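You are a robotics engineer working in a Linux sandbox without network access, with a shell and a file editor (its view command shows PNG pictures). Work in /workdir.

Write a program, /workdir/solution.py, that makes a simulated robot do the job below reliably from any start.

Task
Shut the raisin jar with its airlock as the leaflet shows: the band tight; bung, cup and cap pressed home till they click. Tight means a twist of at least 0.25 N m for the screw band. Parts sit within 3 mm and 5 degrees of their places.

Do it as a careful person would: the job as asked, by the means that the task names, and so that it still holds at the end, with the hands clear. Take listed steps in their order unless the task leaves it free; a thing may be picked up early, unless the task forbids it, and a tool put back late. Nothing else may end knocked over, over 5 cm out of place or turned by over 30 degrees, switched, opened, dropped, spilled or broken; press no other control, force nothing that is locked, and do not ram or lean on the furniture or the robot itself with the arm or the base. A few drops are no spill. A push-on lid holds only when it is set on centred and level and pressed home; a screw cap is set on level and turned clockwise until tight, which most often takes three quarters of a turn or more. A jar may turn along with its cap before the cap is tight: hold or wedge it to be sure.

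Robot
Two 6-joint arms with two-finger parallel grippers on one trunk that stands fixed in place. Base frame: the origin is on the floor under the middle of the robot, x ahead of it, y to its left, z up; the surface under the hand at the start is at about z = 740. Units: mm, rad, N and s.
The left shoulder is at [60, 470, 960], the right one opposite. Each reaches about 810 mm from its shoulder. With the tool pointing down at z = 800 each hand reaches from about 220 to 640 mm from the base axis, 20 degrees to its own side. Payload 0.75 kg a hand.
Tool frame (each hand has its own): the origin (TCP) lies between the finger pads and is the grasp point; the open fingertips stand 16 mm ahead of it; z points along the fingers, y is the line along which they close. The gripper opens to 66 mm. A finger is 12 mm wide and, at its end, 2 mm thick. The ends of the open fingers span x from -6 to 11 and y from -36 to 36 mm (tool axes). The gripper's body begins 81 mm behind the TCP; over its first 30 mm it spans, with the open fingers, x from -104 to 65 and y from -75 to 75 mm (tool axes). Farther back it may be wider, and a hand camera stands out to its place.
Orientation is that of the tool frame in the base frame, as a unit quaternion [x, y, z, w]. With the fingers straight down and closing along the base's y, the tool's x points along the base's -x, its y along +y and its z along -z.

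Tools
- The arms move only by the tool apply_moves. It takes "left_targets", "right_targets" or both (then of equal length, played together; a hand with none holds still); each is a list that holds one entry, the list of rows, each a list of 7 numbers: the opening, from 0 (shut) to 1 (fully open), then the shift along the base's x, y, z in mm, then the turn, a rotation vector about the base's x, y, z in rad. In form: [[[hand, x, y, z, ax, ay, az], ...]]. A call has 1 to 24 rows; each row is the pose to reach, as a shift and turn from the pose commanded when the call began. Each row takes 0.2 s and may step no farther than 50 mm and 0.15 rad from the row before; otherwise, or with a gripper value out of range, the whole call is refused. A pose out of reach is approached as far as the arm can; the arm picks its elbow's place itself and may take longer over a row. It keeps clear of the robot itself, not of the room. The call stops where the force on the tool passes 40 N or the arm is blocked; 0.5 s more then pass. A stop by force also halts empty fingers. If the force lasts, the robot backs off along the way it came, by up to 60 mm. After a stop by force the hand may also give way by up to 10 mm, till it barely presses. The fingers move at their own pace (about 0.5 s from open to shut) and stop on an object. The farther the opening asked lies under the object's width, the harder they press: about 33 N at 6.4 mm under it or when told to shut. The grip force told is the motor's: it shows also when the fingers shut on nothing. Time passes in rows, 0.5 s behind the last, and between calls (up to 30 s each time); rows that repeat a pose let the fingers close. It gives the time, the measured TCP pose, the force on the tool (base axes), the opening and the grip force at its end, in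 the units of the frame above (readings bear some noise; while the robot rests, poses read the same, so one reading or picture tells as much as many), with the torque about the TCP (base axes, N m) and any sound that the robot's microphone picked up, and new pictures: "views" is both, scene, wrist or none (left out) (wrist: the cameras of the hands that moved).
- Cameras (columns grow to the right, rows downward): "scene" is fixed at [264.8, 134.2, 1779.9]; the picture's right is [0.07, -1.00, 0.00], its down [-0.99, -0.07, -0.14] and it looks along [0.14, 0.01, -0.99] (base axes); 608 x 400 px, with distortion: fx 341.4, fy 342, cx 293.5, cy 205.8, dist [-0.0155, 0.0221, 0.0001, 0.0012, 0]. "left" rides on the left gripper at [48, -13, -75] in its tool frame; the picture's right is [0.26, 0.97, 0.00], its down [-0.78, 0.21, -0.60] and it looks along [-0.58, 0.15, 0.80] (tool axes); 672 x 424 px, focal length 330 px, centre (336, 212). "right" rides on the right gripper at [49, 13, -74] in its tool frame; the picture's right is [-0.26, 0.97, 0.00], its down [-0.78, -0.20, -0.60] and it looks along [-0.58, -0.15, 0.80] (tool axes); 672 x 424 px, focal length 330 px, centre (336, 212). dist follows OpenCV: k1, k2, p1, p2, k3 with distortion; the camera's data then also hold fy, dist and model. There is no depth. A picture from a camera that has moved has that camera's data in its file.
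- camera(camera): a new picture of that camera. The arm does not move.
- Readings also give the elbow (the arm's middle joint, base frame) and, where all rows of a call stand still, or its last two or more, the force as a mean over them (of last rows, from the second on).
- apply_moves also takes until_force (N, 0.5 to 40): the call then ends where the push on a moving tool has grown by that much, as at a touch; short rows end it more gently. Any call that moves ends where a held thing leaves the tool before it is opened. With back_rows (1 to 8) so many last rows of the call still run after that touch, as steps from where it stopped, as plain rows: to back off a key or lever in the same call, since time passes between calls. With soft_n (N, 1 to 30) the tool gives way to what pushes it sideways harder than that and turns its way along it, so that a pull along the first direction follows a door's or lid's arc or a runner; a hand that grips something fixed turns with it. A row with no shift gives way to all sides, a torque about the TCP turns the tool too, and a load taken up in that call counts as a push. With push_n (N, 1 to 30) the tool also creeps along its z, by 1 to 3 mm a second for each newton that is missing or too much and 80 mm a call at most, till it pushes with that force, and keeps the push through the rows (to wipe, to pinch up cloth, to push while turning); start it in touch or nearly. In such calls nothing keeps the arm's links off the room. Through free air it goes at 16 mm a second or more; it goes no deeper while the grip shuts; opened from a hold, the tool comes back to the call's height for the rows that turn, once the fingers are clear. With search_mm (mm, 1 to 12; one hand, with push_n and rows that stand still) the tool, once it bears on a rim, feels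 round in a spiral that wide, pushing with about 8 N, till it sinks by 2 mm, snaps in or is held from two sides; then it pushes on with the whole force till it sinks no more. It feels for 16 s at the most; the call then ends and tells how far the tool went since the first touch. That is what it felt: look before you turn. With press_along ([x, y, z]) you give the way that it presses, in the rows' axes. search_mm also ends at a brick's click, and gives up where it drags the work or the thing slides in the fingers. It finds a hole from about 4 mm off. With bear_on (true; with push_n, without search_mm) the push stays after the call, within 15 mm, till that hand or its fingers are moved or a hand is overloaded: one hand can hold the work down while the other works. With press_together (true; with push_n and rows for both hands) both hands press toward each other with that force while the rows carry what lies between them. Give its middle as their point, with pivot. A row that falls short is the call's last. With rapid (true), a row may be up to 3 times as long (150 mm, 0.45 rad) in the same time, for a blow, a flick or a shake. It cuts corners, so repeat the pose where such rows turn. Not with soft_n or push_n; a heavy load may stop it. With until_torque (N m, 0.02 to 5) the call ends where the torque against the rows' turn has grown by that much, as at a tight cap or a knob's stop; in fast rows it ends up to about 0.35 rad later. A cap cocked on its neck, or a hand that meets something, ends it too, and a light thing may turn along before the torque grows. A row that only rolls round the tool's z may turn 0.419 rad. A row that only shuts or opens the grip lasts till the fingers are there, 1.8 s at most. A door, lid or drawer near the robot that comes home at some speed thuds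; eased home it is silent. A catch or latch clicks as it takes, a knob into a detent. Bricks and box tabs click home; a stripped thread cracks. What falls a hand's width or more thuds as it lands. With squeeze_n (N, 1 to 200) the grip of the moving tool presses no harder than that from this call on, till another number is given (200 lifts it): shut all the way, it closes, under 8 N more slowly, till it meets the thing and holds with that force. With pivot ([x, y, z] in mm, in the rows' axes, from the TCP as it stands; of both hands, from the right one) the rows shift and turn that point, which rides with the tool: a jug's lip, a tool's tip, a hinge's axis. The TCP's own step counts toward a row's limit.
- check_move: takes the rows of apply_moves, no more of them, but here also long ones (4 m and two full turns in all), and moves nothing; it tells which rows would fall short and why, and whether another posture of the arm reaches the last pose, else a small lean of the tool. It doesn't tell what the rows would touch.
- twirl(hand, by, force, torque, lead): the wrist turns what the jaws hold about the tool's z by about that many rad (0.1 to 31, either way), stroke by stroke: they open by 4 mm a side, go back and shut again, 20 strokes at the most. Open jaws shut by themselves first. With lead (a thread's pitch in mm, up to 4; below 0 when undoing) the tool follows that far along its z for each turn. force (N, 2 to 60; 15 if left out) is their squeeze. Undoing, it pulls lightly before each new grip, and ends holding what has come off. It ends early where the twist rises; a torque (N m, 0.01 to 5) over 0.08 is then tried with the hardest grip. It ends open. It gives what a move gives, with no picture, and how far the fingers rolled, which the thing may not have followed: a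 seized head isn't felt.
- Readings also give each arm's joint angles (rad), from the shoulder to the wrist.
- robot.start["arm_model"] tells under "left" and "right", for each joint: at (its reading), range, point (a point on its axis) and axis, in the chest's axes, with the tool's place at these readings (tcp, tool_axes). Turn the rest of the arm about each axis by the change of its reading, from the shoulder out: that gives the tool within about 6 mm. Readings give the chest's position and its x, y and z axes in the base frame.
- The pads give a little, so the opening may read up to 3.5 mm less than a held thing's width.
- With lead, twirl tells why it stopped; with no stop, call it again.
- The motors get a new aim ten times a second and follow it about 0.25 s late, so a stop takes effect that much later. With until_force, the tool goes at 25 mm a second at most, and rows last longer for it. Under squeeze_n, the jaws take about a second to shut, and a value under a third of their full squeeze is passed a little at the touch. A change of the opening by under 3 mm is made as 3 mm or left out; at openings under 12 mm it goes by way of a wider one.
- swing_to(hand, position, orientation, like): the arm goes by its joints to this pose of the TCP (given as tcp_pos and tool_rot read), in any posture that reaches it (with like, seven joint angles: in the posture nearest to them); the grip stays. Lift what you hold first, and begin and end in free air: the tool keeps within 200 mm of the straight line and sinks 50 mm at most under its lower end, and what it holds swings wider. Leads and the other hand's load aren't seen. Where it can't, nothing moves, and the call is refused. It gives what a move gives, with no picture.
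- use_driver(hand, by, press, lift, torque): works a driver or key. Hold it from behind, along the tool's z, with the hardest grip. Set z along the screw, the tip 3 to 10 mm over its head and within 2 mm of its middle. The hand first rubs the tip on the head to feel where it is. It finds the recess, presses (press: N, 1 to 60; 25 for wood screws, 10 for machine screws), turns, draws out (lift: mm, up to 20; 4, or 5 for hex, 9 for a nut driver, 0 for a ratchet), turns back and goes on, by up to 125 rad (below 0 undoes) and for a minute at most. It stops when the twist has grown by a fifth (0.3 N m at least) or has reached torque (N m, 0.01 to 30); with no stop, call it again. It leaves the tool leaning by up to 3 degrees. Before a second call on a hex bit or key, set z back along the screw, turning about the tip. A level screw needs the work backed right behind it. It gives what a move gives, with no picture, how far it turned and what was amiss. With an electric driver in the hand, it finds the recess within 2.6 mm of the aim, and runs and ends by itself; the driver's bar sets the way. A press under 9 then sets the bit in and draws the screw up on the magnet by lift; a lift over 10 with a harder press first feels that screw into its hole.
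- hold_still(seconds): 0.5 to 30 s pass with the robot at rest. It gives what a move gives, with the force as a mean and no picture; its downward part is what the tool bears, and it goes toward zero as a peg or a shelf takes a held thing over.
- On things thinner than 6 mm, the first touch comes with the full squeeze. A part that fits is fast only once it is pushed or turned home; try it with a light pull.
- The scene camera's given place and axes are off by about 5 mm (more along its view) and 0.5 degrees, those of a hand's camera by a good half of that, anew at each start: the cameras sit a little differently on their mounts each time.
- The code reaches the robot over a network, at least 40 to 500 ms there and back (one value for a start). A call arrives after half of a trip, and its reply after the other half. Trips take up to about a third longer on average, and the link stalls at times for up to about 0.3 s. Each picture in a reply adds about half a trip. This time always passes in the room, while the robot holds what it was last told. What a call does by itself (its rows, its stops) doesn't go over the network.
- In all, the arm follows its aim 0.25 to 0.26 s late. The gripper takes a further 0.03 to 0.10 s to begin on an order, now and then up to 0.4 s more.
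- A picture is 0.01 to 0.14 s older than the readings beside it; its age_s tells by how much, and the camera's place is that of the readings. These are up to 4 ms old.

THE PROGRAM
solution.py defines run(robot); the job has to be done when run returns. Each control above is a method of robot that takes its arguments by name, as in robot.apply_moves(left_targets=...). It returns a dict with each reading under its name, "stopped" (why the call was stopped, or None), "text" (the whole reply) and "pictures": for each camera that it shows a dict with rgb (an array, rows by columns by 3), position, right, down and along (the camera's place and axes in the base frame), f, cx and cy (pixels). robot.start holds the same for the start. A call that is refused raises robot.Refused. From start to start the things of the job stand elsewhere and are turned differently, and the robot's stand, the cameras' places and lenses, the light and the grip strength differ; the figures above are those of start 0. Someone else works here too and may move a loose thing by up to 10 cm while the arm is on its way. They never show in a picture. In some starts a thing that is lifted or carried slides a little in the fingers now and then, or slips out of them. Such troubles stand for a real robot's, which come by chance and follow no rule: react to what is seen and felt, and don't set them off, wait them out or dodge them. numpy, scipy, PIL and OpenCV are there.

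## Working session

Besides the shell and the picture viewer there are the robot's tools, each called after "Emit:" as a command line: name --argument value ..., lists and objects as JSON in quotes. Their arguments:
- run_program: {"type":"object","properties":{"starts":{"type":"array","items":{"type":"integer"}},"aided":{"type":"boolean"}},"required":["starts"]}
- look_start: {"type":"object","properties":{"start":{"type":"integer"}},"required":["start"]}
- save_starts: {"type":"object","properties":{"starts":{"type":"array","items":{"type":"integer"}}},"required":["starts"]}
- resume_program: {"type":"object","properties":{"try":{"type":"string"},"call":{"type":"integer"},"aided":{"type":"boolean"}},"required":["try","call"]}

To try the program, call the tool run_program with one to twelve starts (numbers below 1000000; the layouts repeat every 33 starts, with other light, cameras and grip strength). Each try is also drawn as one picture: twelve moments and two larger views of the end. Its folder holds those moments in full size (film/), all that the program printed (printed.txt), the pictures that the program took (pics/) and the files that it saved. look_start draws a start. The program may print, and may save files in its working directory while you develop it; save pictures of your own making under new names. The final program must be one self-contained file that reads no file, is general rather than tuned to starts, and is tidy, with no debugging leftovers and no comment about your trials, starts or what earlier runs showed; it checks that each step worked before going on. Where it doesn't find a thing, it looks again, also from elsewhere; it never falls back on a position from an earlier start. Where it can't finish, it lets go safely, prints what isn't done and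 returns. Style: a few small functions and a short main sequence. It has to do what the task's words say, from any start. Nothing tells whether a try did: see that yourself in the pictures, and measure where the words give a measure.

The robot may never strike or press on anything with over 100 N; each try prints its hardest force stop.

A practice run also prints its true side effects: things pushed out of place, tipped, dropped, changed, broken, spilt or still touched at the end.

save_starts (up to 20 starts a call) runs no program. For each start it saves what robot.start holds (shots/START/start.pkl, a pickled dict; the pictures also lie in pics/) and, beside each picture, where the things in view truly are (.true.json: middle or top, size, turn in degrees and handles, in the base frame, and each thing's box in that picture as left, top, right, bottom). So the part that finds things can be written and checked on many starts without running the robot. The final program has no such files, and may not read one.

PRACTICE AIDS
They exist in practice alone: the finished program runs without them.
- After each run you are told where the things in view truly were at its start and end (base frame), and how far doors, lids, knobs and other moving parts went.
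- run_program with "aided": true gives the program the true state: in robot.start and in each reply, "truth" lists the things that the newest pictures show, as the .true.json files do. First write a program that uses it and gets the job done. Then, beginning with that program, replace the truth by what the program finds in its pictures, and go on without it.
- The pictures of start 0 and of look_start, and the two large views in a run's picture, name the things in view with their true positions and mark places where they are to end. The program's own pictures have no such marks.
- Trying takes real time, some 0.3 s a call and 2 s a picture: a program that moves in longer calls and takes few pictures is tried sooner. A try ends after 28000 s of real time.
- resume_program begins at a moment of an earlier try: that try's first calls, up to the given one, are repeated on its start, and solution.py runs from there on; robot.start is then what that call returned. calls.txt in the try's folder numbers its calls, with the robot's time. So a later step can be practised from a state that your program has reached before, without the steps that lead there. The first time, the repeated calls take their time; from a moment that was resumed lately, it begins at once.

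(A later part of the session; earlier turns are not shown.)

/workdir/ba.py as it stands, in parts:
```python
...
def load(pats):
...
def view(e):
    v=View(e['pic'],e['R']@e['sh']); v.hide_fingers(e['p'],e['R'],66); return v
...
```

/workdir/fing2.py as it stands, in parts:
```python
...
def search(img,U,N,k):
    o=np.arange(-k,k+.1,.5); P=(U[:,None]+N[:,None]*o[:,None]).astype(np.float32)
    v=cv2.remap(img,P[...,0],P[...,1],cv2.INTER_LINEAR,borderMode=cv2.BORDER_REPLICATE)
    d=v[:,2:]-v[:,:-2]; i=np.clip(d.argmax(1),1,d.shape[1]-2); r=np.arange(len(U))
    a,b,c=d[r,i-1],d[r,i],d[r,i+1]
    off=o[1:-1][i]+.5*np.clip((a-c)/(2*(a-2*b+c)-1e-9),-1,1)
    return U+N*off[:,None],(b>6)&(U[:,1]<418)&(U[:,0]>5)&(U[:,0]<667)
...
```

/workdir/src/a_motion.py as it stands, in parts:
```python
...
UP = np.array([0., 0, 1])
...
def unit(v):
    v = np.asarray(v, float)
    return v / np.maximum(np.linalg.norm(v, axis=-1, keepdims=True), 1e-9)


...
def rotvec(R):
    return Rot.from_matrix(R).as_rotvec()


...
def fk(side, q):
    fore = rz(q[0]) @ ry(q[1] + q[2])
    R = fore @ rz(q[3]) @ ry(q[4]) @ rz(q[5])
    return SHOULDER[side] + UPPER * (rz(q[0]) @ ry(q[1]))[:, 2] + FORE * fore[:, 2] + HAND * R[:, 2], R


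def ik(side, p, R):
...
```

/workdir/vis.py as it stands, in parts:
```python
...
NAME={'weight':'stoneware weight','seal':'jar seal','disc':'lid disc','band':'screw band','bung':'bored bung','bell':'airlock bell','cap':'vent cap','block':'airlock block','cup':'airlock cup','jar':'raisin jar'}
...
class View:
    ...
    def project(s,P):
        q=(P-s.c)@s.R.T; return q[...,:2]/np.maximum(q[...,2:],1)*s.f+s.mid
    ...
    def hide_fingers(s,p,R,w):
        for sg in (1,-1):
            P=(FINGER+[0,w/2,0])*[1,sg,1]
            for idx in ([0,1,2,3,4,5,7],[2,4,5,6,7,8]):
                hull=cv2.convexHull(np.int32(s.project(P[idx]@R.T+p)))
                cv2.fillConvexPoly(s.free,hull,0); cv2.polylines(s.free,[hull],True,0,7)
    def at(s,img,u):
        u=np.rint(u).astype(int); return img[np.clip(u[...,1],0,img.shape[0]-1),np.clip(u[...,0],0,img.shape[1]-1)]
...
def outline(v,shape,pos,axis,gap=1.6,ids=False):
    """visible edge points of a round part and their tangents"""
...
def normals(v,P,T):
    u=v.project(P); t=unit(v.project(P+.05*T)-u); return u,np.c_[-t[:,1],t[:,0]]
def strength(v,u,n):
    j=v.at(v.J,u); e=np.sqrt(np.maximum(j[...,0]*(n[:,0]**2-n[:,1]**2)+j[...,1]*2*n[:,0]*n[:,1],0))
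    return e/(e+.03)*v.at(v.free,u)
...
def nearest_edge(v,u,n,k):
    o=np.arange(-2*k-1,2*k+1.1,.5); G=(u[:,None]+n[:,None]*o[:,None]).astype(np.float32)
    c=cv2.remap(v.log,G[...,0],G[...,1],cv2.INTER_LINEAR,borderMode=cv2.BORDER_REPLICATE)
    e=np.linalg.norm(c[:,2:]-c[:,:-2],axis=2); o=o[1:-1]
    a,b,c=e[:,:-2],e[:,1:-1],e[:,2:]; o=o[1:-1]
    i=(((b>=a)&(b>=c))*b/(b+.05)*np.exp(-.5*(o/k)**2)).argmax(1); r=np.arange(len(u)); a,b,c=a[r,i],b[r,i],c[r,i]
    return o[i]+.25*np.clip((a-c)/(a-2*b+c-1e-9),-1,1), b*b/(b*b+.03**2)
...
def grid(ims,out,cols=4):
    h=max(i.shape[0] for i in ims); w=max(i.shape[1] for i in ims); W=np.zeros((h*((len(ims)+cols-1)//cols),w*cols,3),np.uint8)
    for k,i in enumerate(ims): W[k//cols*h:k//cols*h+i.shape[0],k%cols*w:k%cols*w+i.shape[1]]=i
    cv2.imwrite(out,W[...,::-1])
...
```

```bash
cd /workdir && cat > t4.py <<'E'
import pickle,sys
exec(open('src/a_motion.py').read())
np.set_printoptions(precision=1,suppress=True,linewidth=200)
def jac(q):
    p,R=fk('left',q); return np.array([np.r_[(fk('left',q+1e-5*e)[0]-p)/1e-2,rotvec(fk('left',q+1e-5*e)[1]@R.T)/1e-5] for e in np.eye(6)]).T
for s in (0,33):
    C=pickle.load(open(f'runs/015_start{s}/calls.pkl','rb')); X=[];Y=[]
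    for i,c in enumerate(C):
        j=np.array(c['j'])[[0,1,3,4,5,6]]*[-1,1,1,-1,1,-1]+[0,.1974,-.1974,0,0,0]
        qa=ik('left',*c['aim']); tau=jac(j).T@np.r_[c['F'],c['T']]
        if s==0 and (i<14 or c['tag'] in('push','touch')) and i<56: print(c['tag'],'read-joint',(ik('left',c['pos'],c['rot'])-j)*1e3,'joint-aim',(j-qa)*1e3,'tau',tau.round(2).tolist())
E
python3 t4.py
```

```text
swing read-joint [ 0.1 -0.7  1.9 -0.3  1.8  0.7] joint-aim [-2.9  6.3 -2.3  2.   6.3 -9. ] tau [-0.2, -1.03, -0.96, -0.2, -0.17, -0.07]
settle read-joint [-0.1 -1.2  1.4  0.1  0.1 -0.4] joint-aim [-7.8 10.5 -2.  -3.   1.9 -5.9] tau [0.31, -1.03, -1.02, -0.04, -0.2, -0.13]
settle read-joint [ 0.7 -2.1  2.7 -0.6 -0.7  0.9] joint-aim [-3.5  1.6  7.2 -0.9 -1.7 -3.1] tau [0.07, -1.44, -1.15, -0.12, -0.11, -0.11]
settle read-joint [-0.5 -1.2  2.1  1.  -0.  -1.2] joint-aim [-4.   3.8  4.7  1.5 -1.2 -4.6] tau [-0.0, -1.24, -0.86, -0.14, 0.01, -0.11]
settle read-joint [ 1.2 -2.3  0.7 -1.7  1.7  1.4] joint-aim [-2.9  3.7  3.3 -0.5  1.6 -1.3] tau [-0.18, -1.34, -1.28, -0.19, -0.24, -0.11]
settle read-joint [-1.2 -2.9  1.3  0.3 -1.6 -1.9] joint-aim [-2.   5.6  3.6 -5.2  3.9 -3.3] tau [-0.16, -1.09, -0.93, -0.2, -0.11, -0.09]
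settle read-joint [-0.8 -3.3  1.8  2.  -1.  -2.6] joint-aim [-0.9  7.1  1.  -6.9  4.3 -4.1] tau [-0.53, -1.24, -0.92, -0.35, -0.02, -0.12]
settle read-joint [ 0.3 -2.7  1.8  1.1 -1.8  0.1] joint-aim [-4.3  1.7  8.2  0.1 -1.5 -5.5] tau [-0.38, -1.25, -1.12, -0.34, -0.15, -0.14]
settle read-joint [ 0.3 -1.9  0.2  0.6  0.8 -1.3] joint-aim [-6.   5.4  6.4  1.2 -0.8 -4.5] tau [0.23, -0.95, -0.83, -0.06, -0.05, -0.12]
settle read-joint [-0.8 -1.7  1.5 -0.4 -1.8 -2.5] joint-aim [-4.8  8.8  3.  -3.2  2.7 -8. ] tau [-0.09, -0.6, 0.01, -0.16, 0.22, -0.11]
settle read-joint [-0.4 -2.7  1.  -1.3 -0.6 -0.6] joint-aim [-5.2  7.5  2.1 -1.6  3.3 -4.3] tau [-0.15, -0.89, -0.89, -0.18, -0.17, -0.09]
settle read-joint [ 1.2  0.   0.  -0.   0.9  0.6] joint-aim [-5.7  0.2 10.1 -4.9 -1.3 -4.2] tau [-0.01, -1.36, -1.39, -0.13, -0.32, -0.11]
settle read-joint [-1.1 -2.  -1.1  0.   1.3 -1. ] joint-aim [-0.1  9.2 -2.  -2.9  5.2 -0.3] tau [-0.26, -0.99, -0.76, -0.25, -0.03, -0.11]
desc read-joint [-0.3 -0.7  1.2 -0.6  0.6 -0.2] joint-aim [-0.1  8.3 -1.8 -3.   4.8  1.9] tau [-0.21, -1.13, -0.84, -0.19, -0.03, -0.1]
touch read-joint [ 0.1 -1.7  1.9 -0.1  0.1 -2.2] joint-aim [-2.6  8.5  1.5 -2.4 -2.4 -1.5] tau [-0.31, -0.73, -0.32, -0.09, -0.02, -0.01]
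push read-joint [ 0.2 -1.5  1.5 -0.1  0.3 -2.1] joint-aim [-2.6 -1.1  1.6 -2.4  7.  -1.5] tau [-0.05, -2.3, -0.21, 0.03, 0.76, 0.02]
push read-joint [ 0.  -2.   2.9  2.8 -0.5 -2.9] joint-aim [ -2.6 -10.7   1.9  -4.5  14.4  -1.4] tau [-0.16, -4.94, -0.94, -0.04, 1.21, -0.01]
push read-joint [-1.6 -1.7  0.8  2.8  1.3 -2.6] joint-aim [ -0.6 -20.5   4.4  -4.5  21.6  -1.4] tau [0.09, -7.42, -0.84, 0.04, 2.11, -0.01]
push read-joint [-0.9 -2.6  2.7  0.9 -2.3 -0.4] joint-aim [ -0.6 -30.3   5.1  -4.5  30.8  -1.4] tau [0.14, -8.8, 0.24, 0.03, 3.3, -0.02]
push read-joint [-0.7 -2.4  2.3  0.9 -0.1 -0.3] joint-aim [ -0.6 -40.2   6.   -4.5  37.8  -1.3] tau [0.4, -11.25, -0.71, 0.11, 3.54, -0.03]
push read-joint [ 0.2 -3.1  2.3  1.2 -1.5 -3.8] joint-aim [-0.2  3.1 -2.3 -1.2  1.5  3.8] tau [0.14, -0.08, -0.19, -0.07, -0.04, -0.06]
```

```bash
cd /workdir
cat > t2.py <<'E'
from ba import *
D,SH=pickle.load(open('tmp/D2.pkl','rb'))
ims=[]
for e in D:
    if 'cup' in e['T']:
        v=view(e); v.c=e['c']; v.R=e['Rc']
        c=np.array([*e['T']['cup']['centre'][:2],756.]); u=v.project(c); d=np.linalg.norm(c-v.c)
        if d<240 and 60<u[0]<610 and 50<u[1]<370 and v.at(v.free,u):
            print(e['f'][5:17],round(e['q'],2),(e['c']-c).round(0),e['T']['cup']['yaw'],end=' | ')
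            k=int(330*100/d); im=cv2.getRectSubPix(v.rgb,(k,k),tuple(map(float,u)))[::-1,::-1]
            ims.append((d,cv2.resize(im,(330,330),interpolation=cv2.INTER_CUBIC)))
grid([i for d,i in ims[:20]],'tmp/s.png',5)
E
python3 t2.py
```

```text
007_start10/ 0.74 [-54.  -5. 123.] -77.0 | 007_start17/ 0.56 [-43. -20. 121.] -14.0 | 007_start20/ 0.56 [-174.  -55.   96.] -1.0 | 007_start20/ 0.41 [-52. -26. 121.] -1.0 | 007_start26/ 0.66 [-143.  -88.   73.] -143.0 | 
```

View /workdir/tmp/s.png

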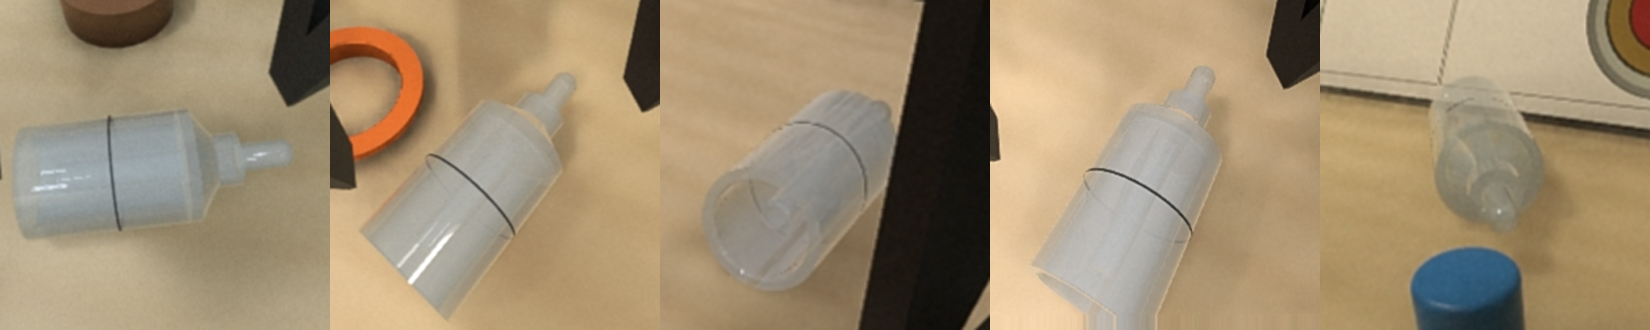

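```bash
cd /workdir && cat > ba3.py <<'E'
"""true camera poses for logged pictures, from the parts lying on the table"""
from ba import *
D2,SH=pickle.load(open('tmp/D2.pkl','rb'))
def truepose(e,v):
    T=e['T']; O=[(n,np.array([*T[n]['centre'][:2],740.])) for n in SH if n in T and T[n]['foot_top_z'][0]==740 and T[n]['tilt']==0 and np.linalg.norm(np.array(T[n]['centre'])-v.c)<400]
    v.solids=[([(0,41,0,118)],np.array([*T['jar']['centre'][:2],740.]),UP)] if 'jar' in T else []
    PT=[outline(v,SH[n],c,UP,2.5) for n,c in O]
    if sum(len(p[0])>25 for p in PT)<3: return False
    P=np.vstack([p[0] for p in PT]);Tn=np.vstack([p[1] for p in PT]); u,n=normals(v,P,Tn); rng=np.random.default_rng(0); x=np.zeros(6)
    for sc in (1,.6,.35,.2,.1):
        X=x+rng.normal(size=(1500,6))*np.array([4,4,4,.025,.025,.015])*sc; X[0]=x
        Q=P+X[:,None,:3]+np.cross(X[:,None,3:],P-e['p']); x=X[strength(v,v.project(Q),n).mean(1).argmax()]
    def move(x): Rm=Rot.from_rotvec(x[3:]).as_matrix(); v.c=Rm.T@(v.c-e['p']-x[:3])+e['p']; v.R=v.R@Rm
    move(x)
    for k in (4,3,3,2,2,1.5,1.5):
        u,n=normals(v,P,Tn); d,w=nearest_edge(v,u,n,k); w=w/(1+(d/(k/2.5))**2)**2
        J=np.array([((v.project(P+1e-3*m)-u)*n).sum(1)*1e3 for m in list(np.eye(3))+[np.cross(a,P-e['p']) for a in np.eye(3)]]).T
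        move(np.linalg.solve(J.T@(J*w[:,None])+np.diag([.01]*3+[50]*3),J.T@(w*d)))
    e['c'],e['Rc'],e['q']=v.c,v.R,w.mean(); return True
def entries(pats,tag='.'):
    import re
    for f in sorted(sum([glob.glob(p) for p in pats],[])):
        for e in pickle.load(open(f,'rb')):
            if e['h']!='scene' and re.search(tag,e['tag']):
                T={t['name']:t for t in e['truth'] or []}; e['T']={n:T[NAME[n]] for n in NAME if NAME[n] in T}; e['f']=f; yield e
def view2(e):
    v=View(e['pic'],e['R']@e['sh']); v.hide_fingers(e['p'],e['R'],e.get('w',66)); return v
if __name__=='__main__':
    out=[e for e in entries(['runs/009*/log.pkl','runs/014*/log.pkl'],'^jar|weight over') if 'jar' in e['T'] and e['T']['jar']['foot_top_z'][0]==740 and truepose(e,view2(e))]
    out+=[e for e in D2 if 'jar' in e['T']]; pickle.dump(out,open('tmp/DJ.pkl','wb')); print(len(out),np.round([e['q'] for e in out[:40]],2))
E
python3 ba3.py; cat > t5.py <<'E'
from ba3 import *
D=pickle.load(open('tmp/DJ.pkl','rb')); rs=np.arange(0,46,.25); zs=np.arange(125,60,-.25); acc=np.zeros((3,len(zs),len(rs))); N=0
for e in D:
    v=view2(e); v.c=e['c']; v.R=e['Rc']; c=np.array([*e['T']['jar']['centre'][:2],740.]); u=v.project(c+UP*110); d=v.c-c-UP*118
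    if e['q']<.4 or 'weight' in e['tag'] or not(60<u[0]<610 and 50<u[1]<370) or np.linalg.norm(d)>230 or not v.at(v.free,u): continue
    N+=1; e1=unit(d*[1,1,0]); e2=np.cross(UP,e1)
    for k,ang in enumerate((np.linspace(-.7,.7,21),np.r_[np.linspace(1.2,1.9,10),-np.linspace(1.2,1.9,10)],np.pi+np.linspace(-.7,.7,21))):
        a=ang[:,None]; dr=np.cos(a)*e1+np.sin(a)*e2; P=c+zs[:,None,None,None]*UP+rs[None,:,None,None]*dr; _,n=normals(v,c+UP*110+25*dr,np.cross(UP,dr))
        acc[k]+=strength(v,v.project(P),n).mean(-1)
print(N); im=np.hstack(list(acc/N)); im=np.uint8(np.clip((im-.1)/.4,0,1)*255); im=cv2.applyColorMap(cv2.resize(im,None,fx=3,fy=3),cv2.COLORMAP_INFERNO)
for z in range(65,125,5): cv2.putText(im,str(z),(0,int((125-z)*12)+4),0,.4,(255,255,255)); im[int((125-z)*12),::8]=255
for k in range(3):
    for r in range(5,46,5): x=k*len(rs)*3+r*12; cv2.putText(im,str(r),(x,12),0,.4,(255,255,255)); im[::8,x]=255
cv2.imwrite('tmp/s.png',im)
E
python3 t5.py
```

```text
97 [0.59 0.63 0.64 0.66 0.54 0.61 0.64 0.63 0.62 0.57 0.67 0.67 0.71 0.58
 0.59 0.61 0.4  0.58 0.65 0.64 0.56 0.57 0.6  0.24 0.23 0.23 0.41 0.34
 0.74 0.37 0.43 0.59 0.22 0.57 0.61 0.46 0.74 0.54 0.59 0.51]
37
```

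View /workdir/tmp/s.png

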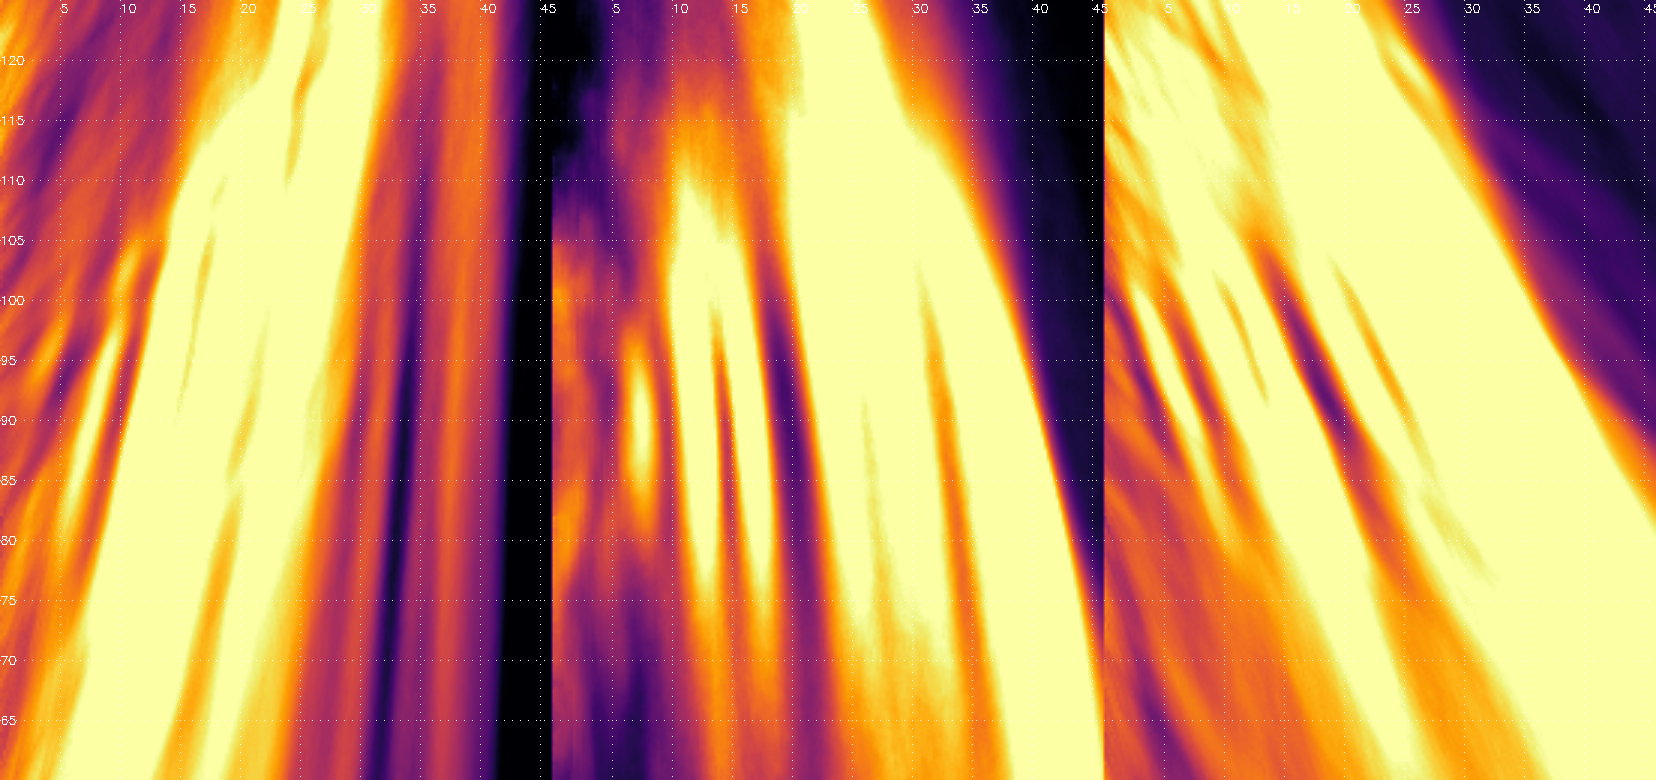

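```bash
cd /workdir; ls; wc -l src/*.py *.py
```

```text
__pycache__
ba.py
ba2.py
ba3.py
ex1.py
ex2.py
ex3.py
ex4.py
ex5.py
fing.py
fing2.py
kin.py
lay.py
lib0.py
pics
runs
sheet.py
shots
show.py
solution.py
src
start0
t1.py
t2.py
t3.py
t4.py
t5.py
tmp
vis.py
  129 src/a_motion.py
   51 src/b_plan.py
   35 src/dev.py
   59 src/e1.py
   86 src/e2.py
   70 src/e2lib.py
   18 src/e3.py
   47 src/e4.py
   22 src/e5.py
   21 ba.py
   51 ba2.py
   30 ba3.py
   16 ex1.py
   22 ex2.py
   22 ex3.py
   33 ex4.py
   23 ex5.py
   19 fing.py
   50 fing2.py
   48 kin.py
    9 lay.py
   34 lib0.py
   19 sheet.py
   10 show.py
  307 solution.py
   20 t1.py
   12 t2.py
   18 t3.py
   11 t4.py
   14 t5.py
  132 vis.py
 1438 total
```

```bash
cd /workdir; cat src/a_motion.py src/b_plan.py
```

```text
import cv2
import numpy as np
from scipy.spatial.transform import Rotation as Rot

UP = np.array([0., 0, 1])
TABLE = 740.
SHOULDER = {'left': np.array([60., 470, 960]), 'right': np.array([60., -470, 960])}
UPPER, FORE, HAND = np.hypot(60, 300), 300., 200.
JAWS = 66.


def unit(v):
    v = np.asarray(v, float)
    return v / np.maximum(np.linalg.norm(v, axis=-1, keepdims=True), 1e-9)


def turn(vector):
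    return Rot.from_rotvec(vector).as_matrix()


def rotvec(R):
    return Rot.from_matrix(R).as_rotvec()


def rz(a):
    c, s = np.cos(a), np.sin(a)
    return np.array([[c, -s, 0], [s, c, 0], [0, 0, 1]])


def ry(a):
    c, s = np.cos(a), np.sin(a)
    return np.array([[c, 0, s], [0, 1, 0], [-s, 0, c]])


def between(a, b):
    """The shortest rotation that takes direction a to direction b."""
    return turn(unit(np.cross(a, b)) * np.arccos(np.clip(a @ b, -1, 1)))


def tool_rot(heading, tilt=0.):
    """Fingers down, leaning out along the heading by tilt, with the camera behind them."""
    return rz(heading) @ ry(np.pi - tilt)


def bearing(side, p):
    return np.arctan2(p[1] - SHOULDER[side][1], p[0] - SHOULDER[side][0])


def fk(side, q):
    fore = rz(q[0]) @ ry(q[1] + q[2])
    R = fore @ rz(q[3]) @ ry(q[4]) @ rz(q[5])
    return SHOULDER[side] + UPPER * (rz(q[0]) @ ry(q[1]))[:, 2] + FORE * fore[:, 2] + HAND * R[:, 2], R


def ik(side, p, R):
    w = p - HAND * R[:, 2] - SHOULDER[side]
    bend = np.arccos(np.clip((w @ w - UPPER ** 2 - FORE ** 2) / (2 * UPPER * FORE), -1, 1))
    waist = np.arctan2(w[1], w[0])
    lift = np.arctan2(np.hypot(w[0], w[1]), w[2]) - np.arctan2(FORE * np.sin(bend), UPPER + FORE * np.cos(bend))
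    M = (rz(waist) @ ry(lift + bend)).T @ R
    s = 1 if M[0, 2] >= 0 else -1
    return np.array([waist, lift, bend, np.arctan2(s * M[1, 2], s * M[0, 2]),
                     s * np.arccos(np.clip(M[2, 2], -1, 1)), np.arctan2(s * M[2, 1], -s * M[2, 0])])


class Arm:
    """One arm. `pos` and `rot` are read from it, `aim` is the pose it was last told to take."""
    RUN_UP = np.array([.018, .038, .025, .022, -.022, .022])

    def __init__(self, robot, side):
        self.robot, self.side, self.opening = robot, side, 1.
        self.lag = np.array([-.005, .008, .006, -.003, .003, -.003])
        self.note(robot.start)
        self.aim = self.pos, self.rot

    def note(self, reply):
        self.reply = reply
        self.pos = np.array(reply[self.side + '_tcp_pos'])
        self.rot = Rot.from_quat(reply[self.side + '_tool_rot']).as_matrix()
        self.width = reply[self.side + '_gripper_width']
        self.force = np.array(reply[self.side + '_force'])
        return reply

    def play(self, poses, **how):
        (p0, R0), before = self.aim, self.pos
        rows = [[self.opening, *map(float, p - p0), *map(float, rotvec(R @ R0.T))] for p, R in poses]
        reply = self.note(self.robot.apply_moves(**{self.side + '_targets': [rows]}, **how))
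        self.aim = poses[-1]
        if "row's line" in (reply['stopped'] or ''):
            way = unit(poses[-1][0] - p0)
            self.aim = p0 + way * ((self.pos - before) @ way), R0
        elif reply['stopped']:
            self.aim = self.pos, self.rot
        return reply

    def follow(self, poses, step=40., **how):
        path = [self.aim]
        for p, R in poses:
            p0, R0 = path[-1]
            swing = rotvec(R @ R0.T)
            n = int(max(np.linalg.norm(p - p0) / step, np.linalg.norm(swing) / .14)) + 1
            path += [(p0 + (p - p0) * i / n, turn(swing * i / n) @ R0) for i in range(1, n + 1)]
        for i in range(1, len(path), 24):
            reply = self.play(path[i:i + 24], **how)
            if reply['stopped']:
                break
        return reply

    def shift(self, by, **how):
        return self.follow([(self.aim[0] + by, self.aim[1])], **how)

    def jaws(self, width, **how):
        self.opening = float(np.clip(width / JAWS, 0, 1))
        return self.play([self.aim], **how)

    def swing(self, p, R):
        self.note(self.robot.swing_to(hand=self.side, position=list(map(float, p)), orientation=Rot.from_matrix(R).as_quat().tolist()))
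        self.aim = p, R

    def settle(self, p, R, within=.8, tries=3):
        """Come down to a pose with every joint running the same way each time, so that its friction cancels."""
        for _ in range(tries):
            q = ik(self.side, p, R) - self.lag
            above = fk(self.side, q - self.RUN_UP)
            reply = self.follow([above, above, fk(self.side, q - .4 * self.RUN_UP), fk(self.side, q)])
            self.lag = ik(self.side, self.pos, self.rot) - q
            if np.linalg.norm((p - self.pos) * [1, 1, .4]) < within:
                break
        return reply


def block(x0, x1, y0, y1, z0, z1):
    axes = [np.linspace(a, b, int((b - a) / 16) + 2) for a, b in ((x0, x1), (y0, y1), (z0, z1))]
    P = np.stack(np.meshgrid(*axes), -1).reshape(-1, 3)
    return P[((P == P.min(0)) | (P == P.max(0))).any(1)]


BODY = np.vstack([block(-35, 35, -75, 75, -125, -76), block(-104, -35, -35, 35, -125, -80),
                  block(35, 70, -36, 36, -125, -68), block(-40, 40, -40, 40, -240, -125)])
FINGER_HULL = np.array([(x, y, z) for z, back, front, out in (
    (16, -2, 8, 2.6), (8, -5, 9, 6), (0, -8, 11, 9.3), (-10, -11, 13, 13.5), (-21, -15, 16, 18),
    (-41, -23, 34, 30), (-58, -25, 34, 36), (-76, -25, 34, 42)) for x in (back, (back + front) / 2, front) for y in (0, out)])


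def hand_points(width):
    finger = FINGER_HULL + [0, width / 2, 0]
    return np.vstack([finger, finger * [1, -1, 1], BODY])


def reachable(side, p, R, bend=.42):
    q = ik(side, p, R)
    return q[2] > bend and q[1] < 1.41 and abs(q[3]) < 1.3 and .25 < abs(q[4]) < 1.8 and abs(q[5]) < 2.9


def clearance(side, p, R, points, posts):
    """The least gap between the arm with these tool points and the upright posts (x, y, radius, top)."""
    q = ik(side, p, R)
    elbow, wrist = SHOULDER[side] + UPPER * (rz(q[0]) @ ry(q[1]))[:, 2], p - HAND * R[:, 2]
    P = np.vstack([points @ R.T + p, np.linspace(wrist, elbow, 12)])
    thick = np.r_[np.zeros(len(points)), np.full(12, 45)]
    aside = np.hypot(P[:, :1] - posts[:, 0], P[:, 1:2] - posts[:, 1]) - posts[:, 2]
    return (np.maximum(aside, P[:, 2:] - posts[:, 3]).min(1) - thick).min()


def raised(side, p, R, z):
    """The pose at height z over p, leaning outward as far as the arm's reach asks."""
    p = np.r_[p[:2], z]
    across = rz(bearing(side, p))[:, 1]
    for lean in np.arange(0, 1.3, .05):
        leaning = turn(-lean * across) @ R
        if ik(side, p, leaning)[2] > .45:
            break
    return p, leaning


def sweep(side, a, b):
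    """Poses from a to b with the joints turning evenly."""
    qa, qb = ik(side, *a), ik(side, *b)
    n = int(np.max(abs(qb - qa) / [.06, .06, .1, .13, .13, .13])) + 1
    return [fk(side, q) for q in np.linspace(qa, qb, n + 1)[1:]]
```

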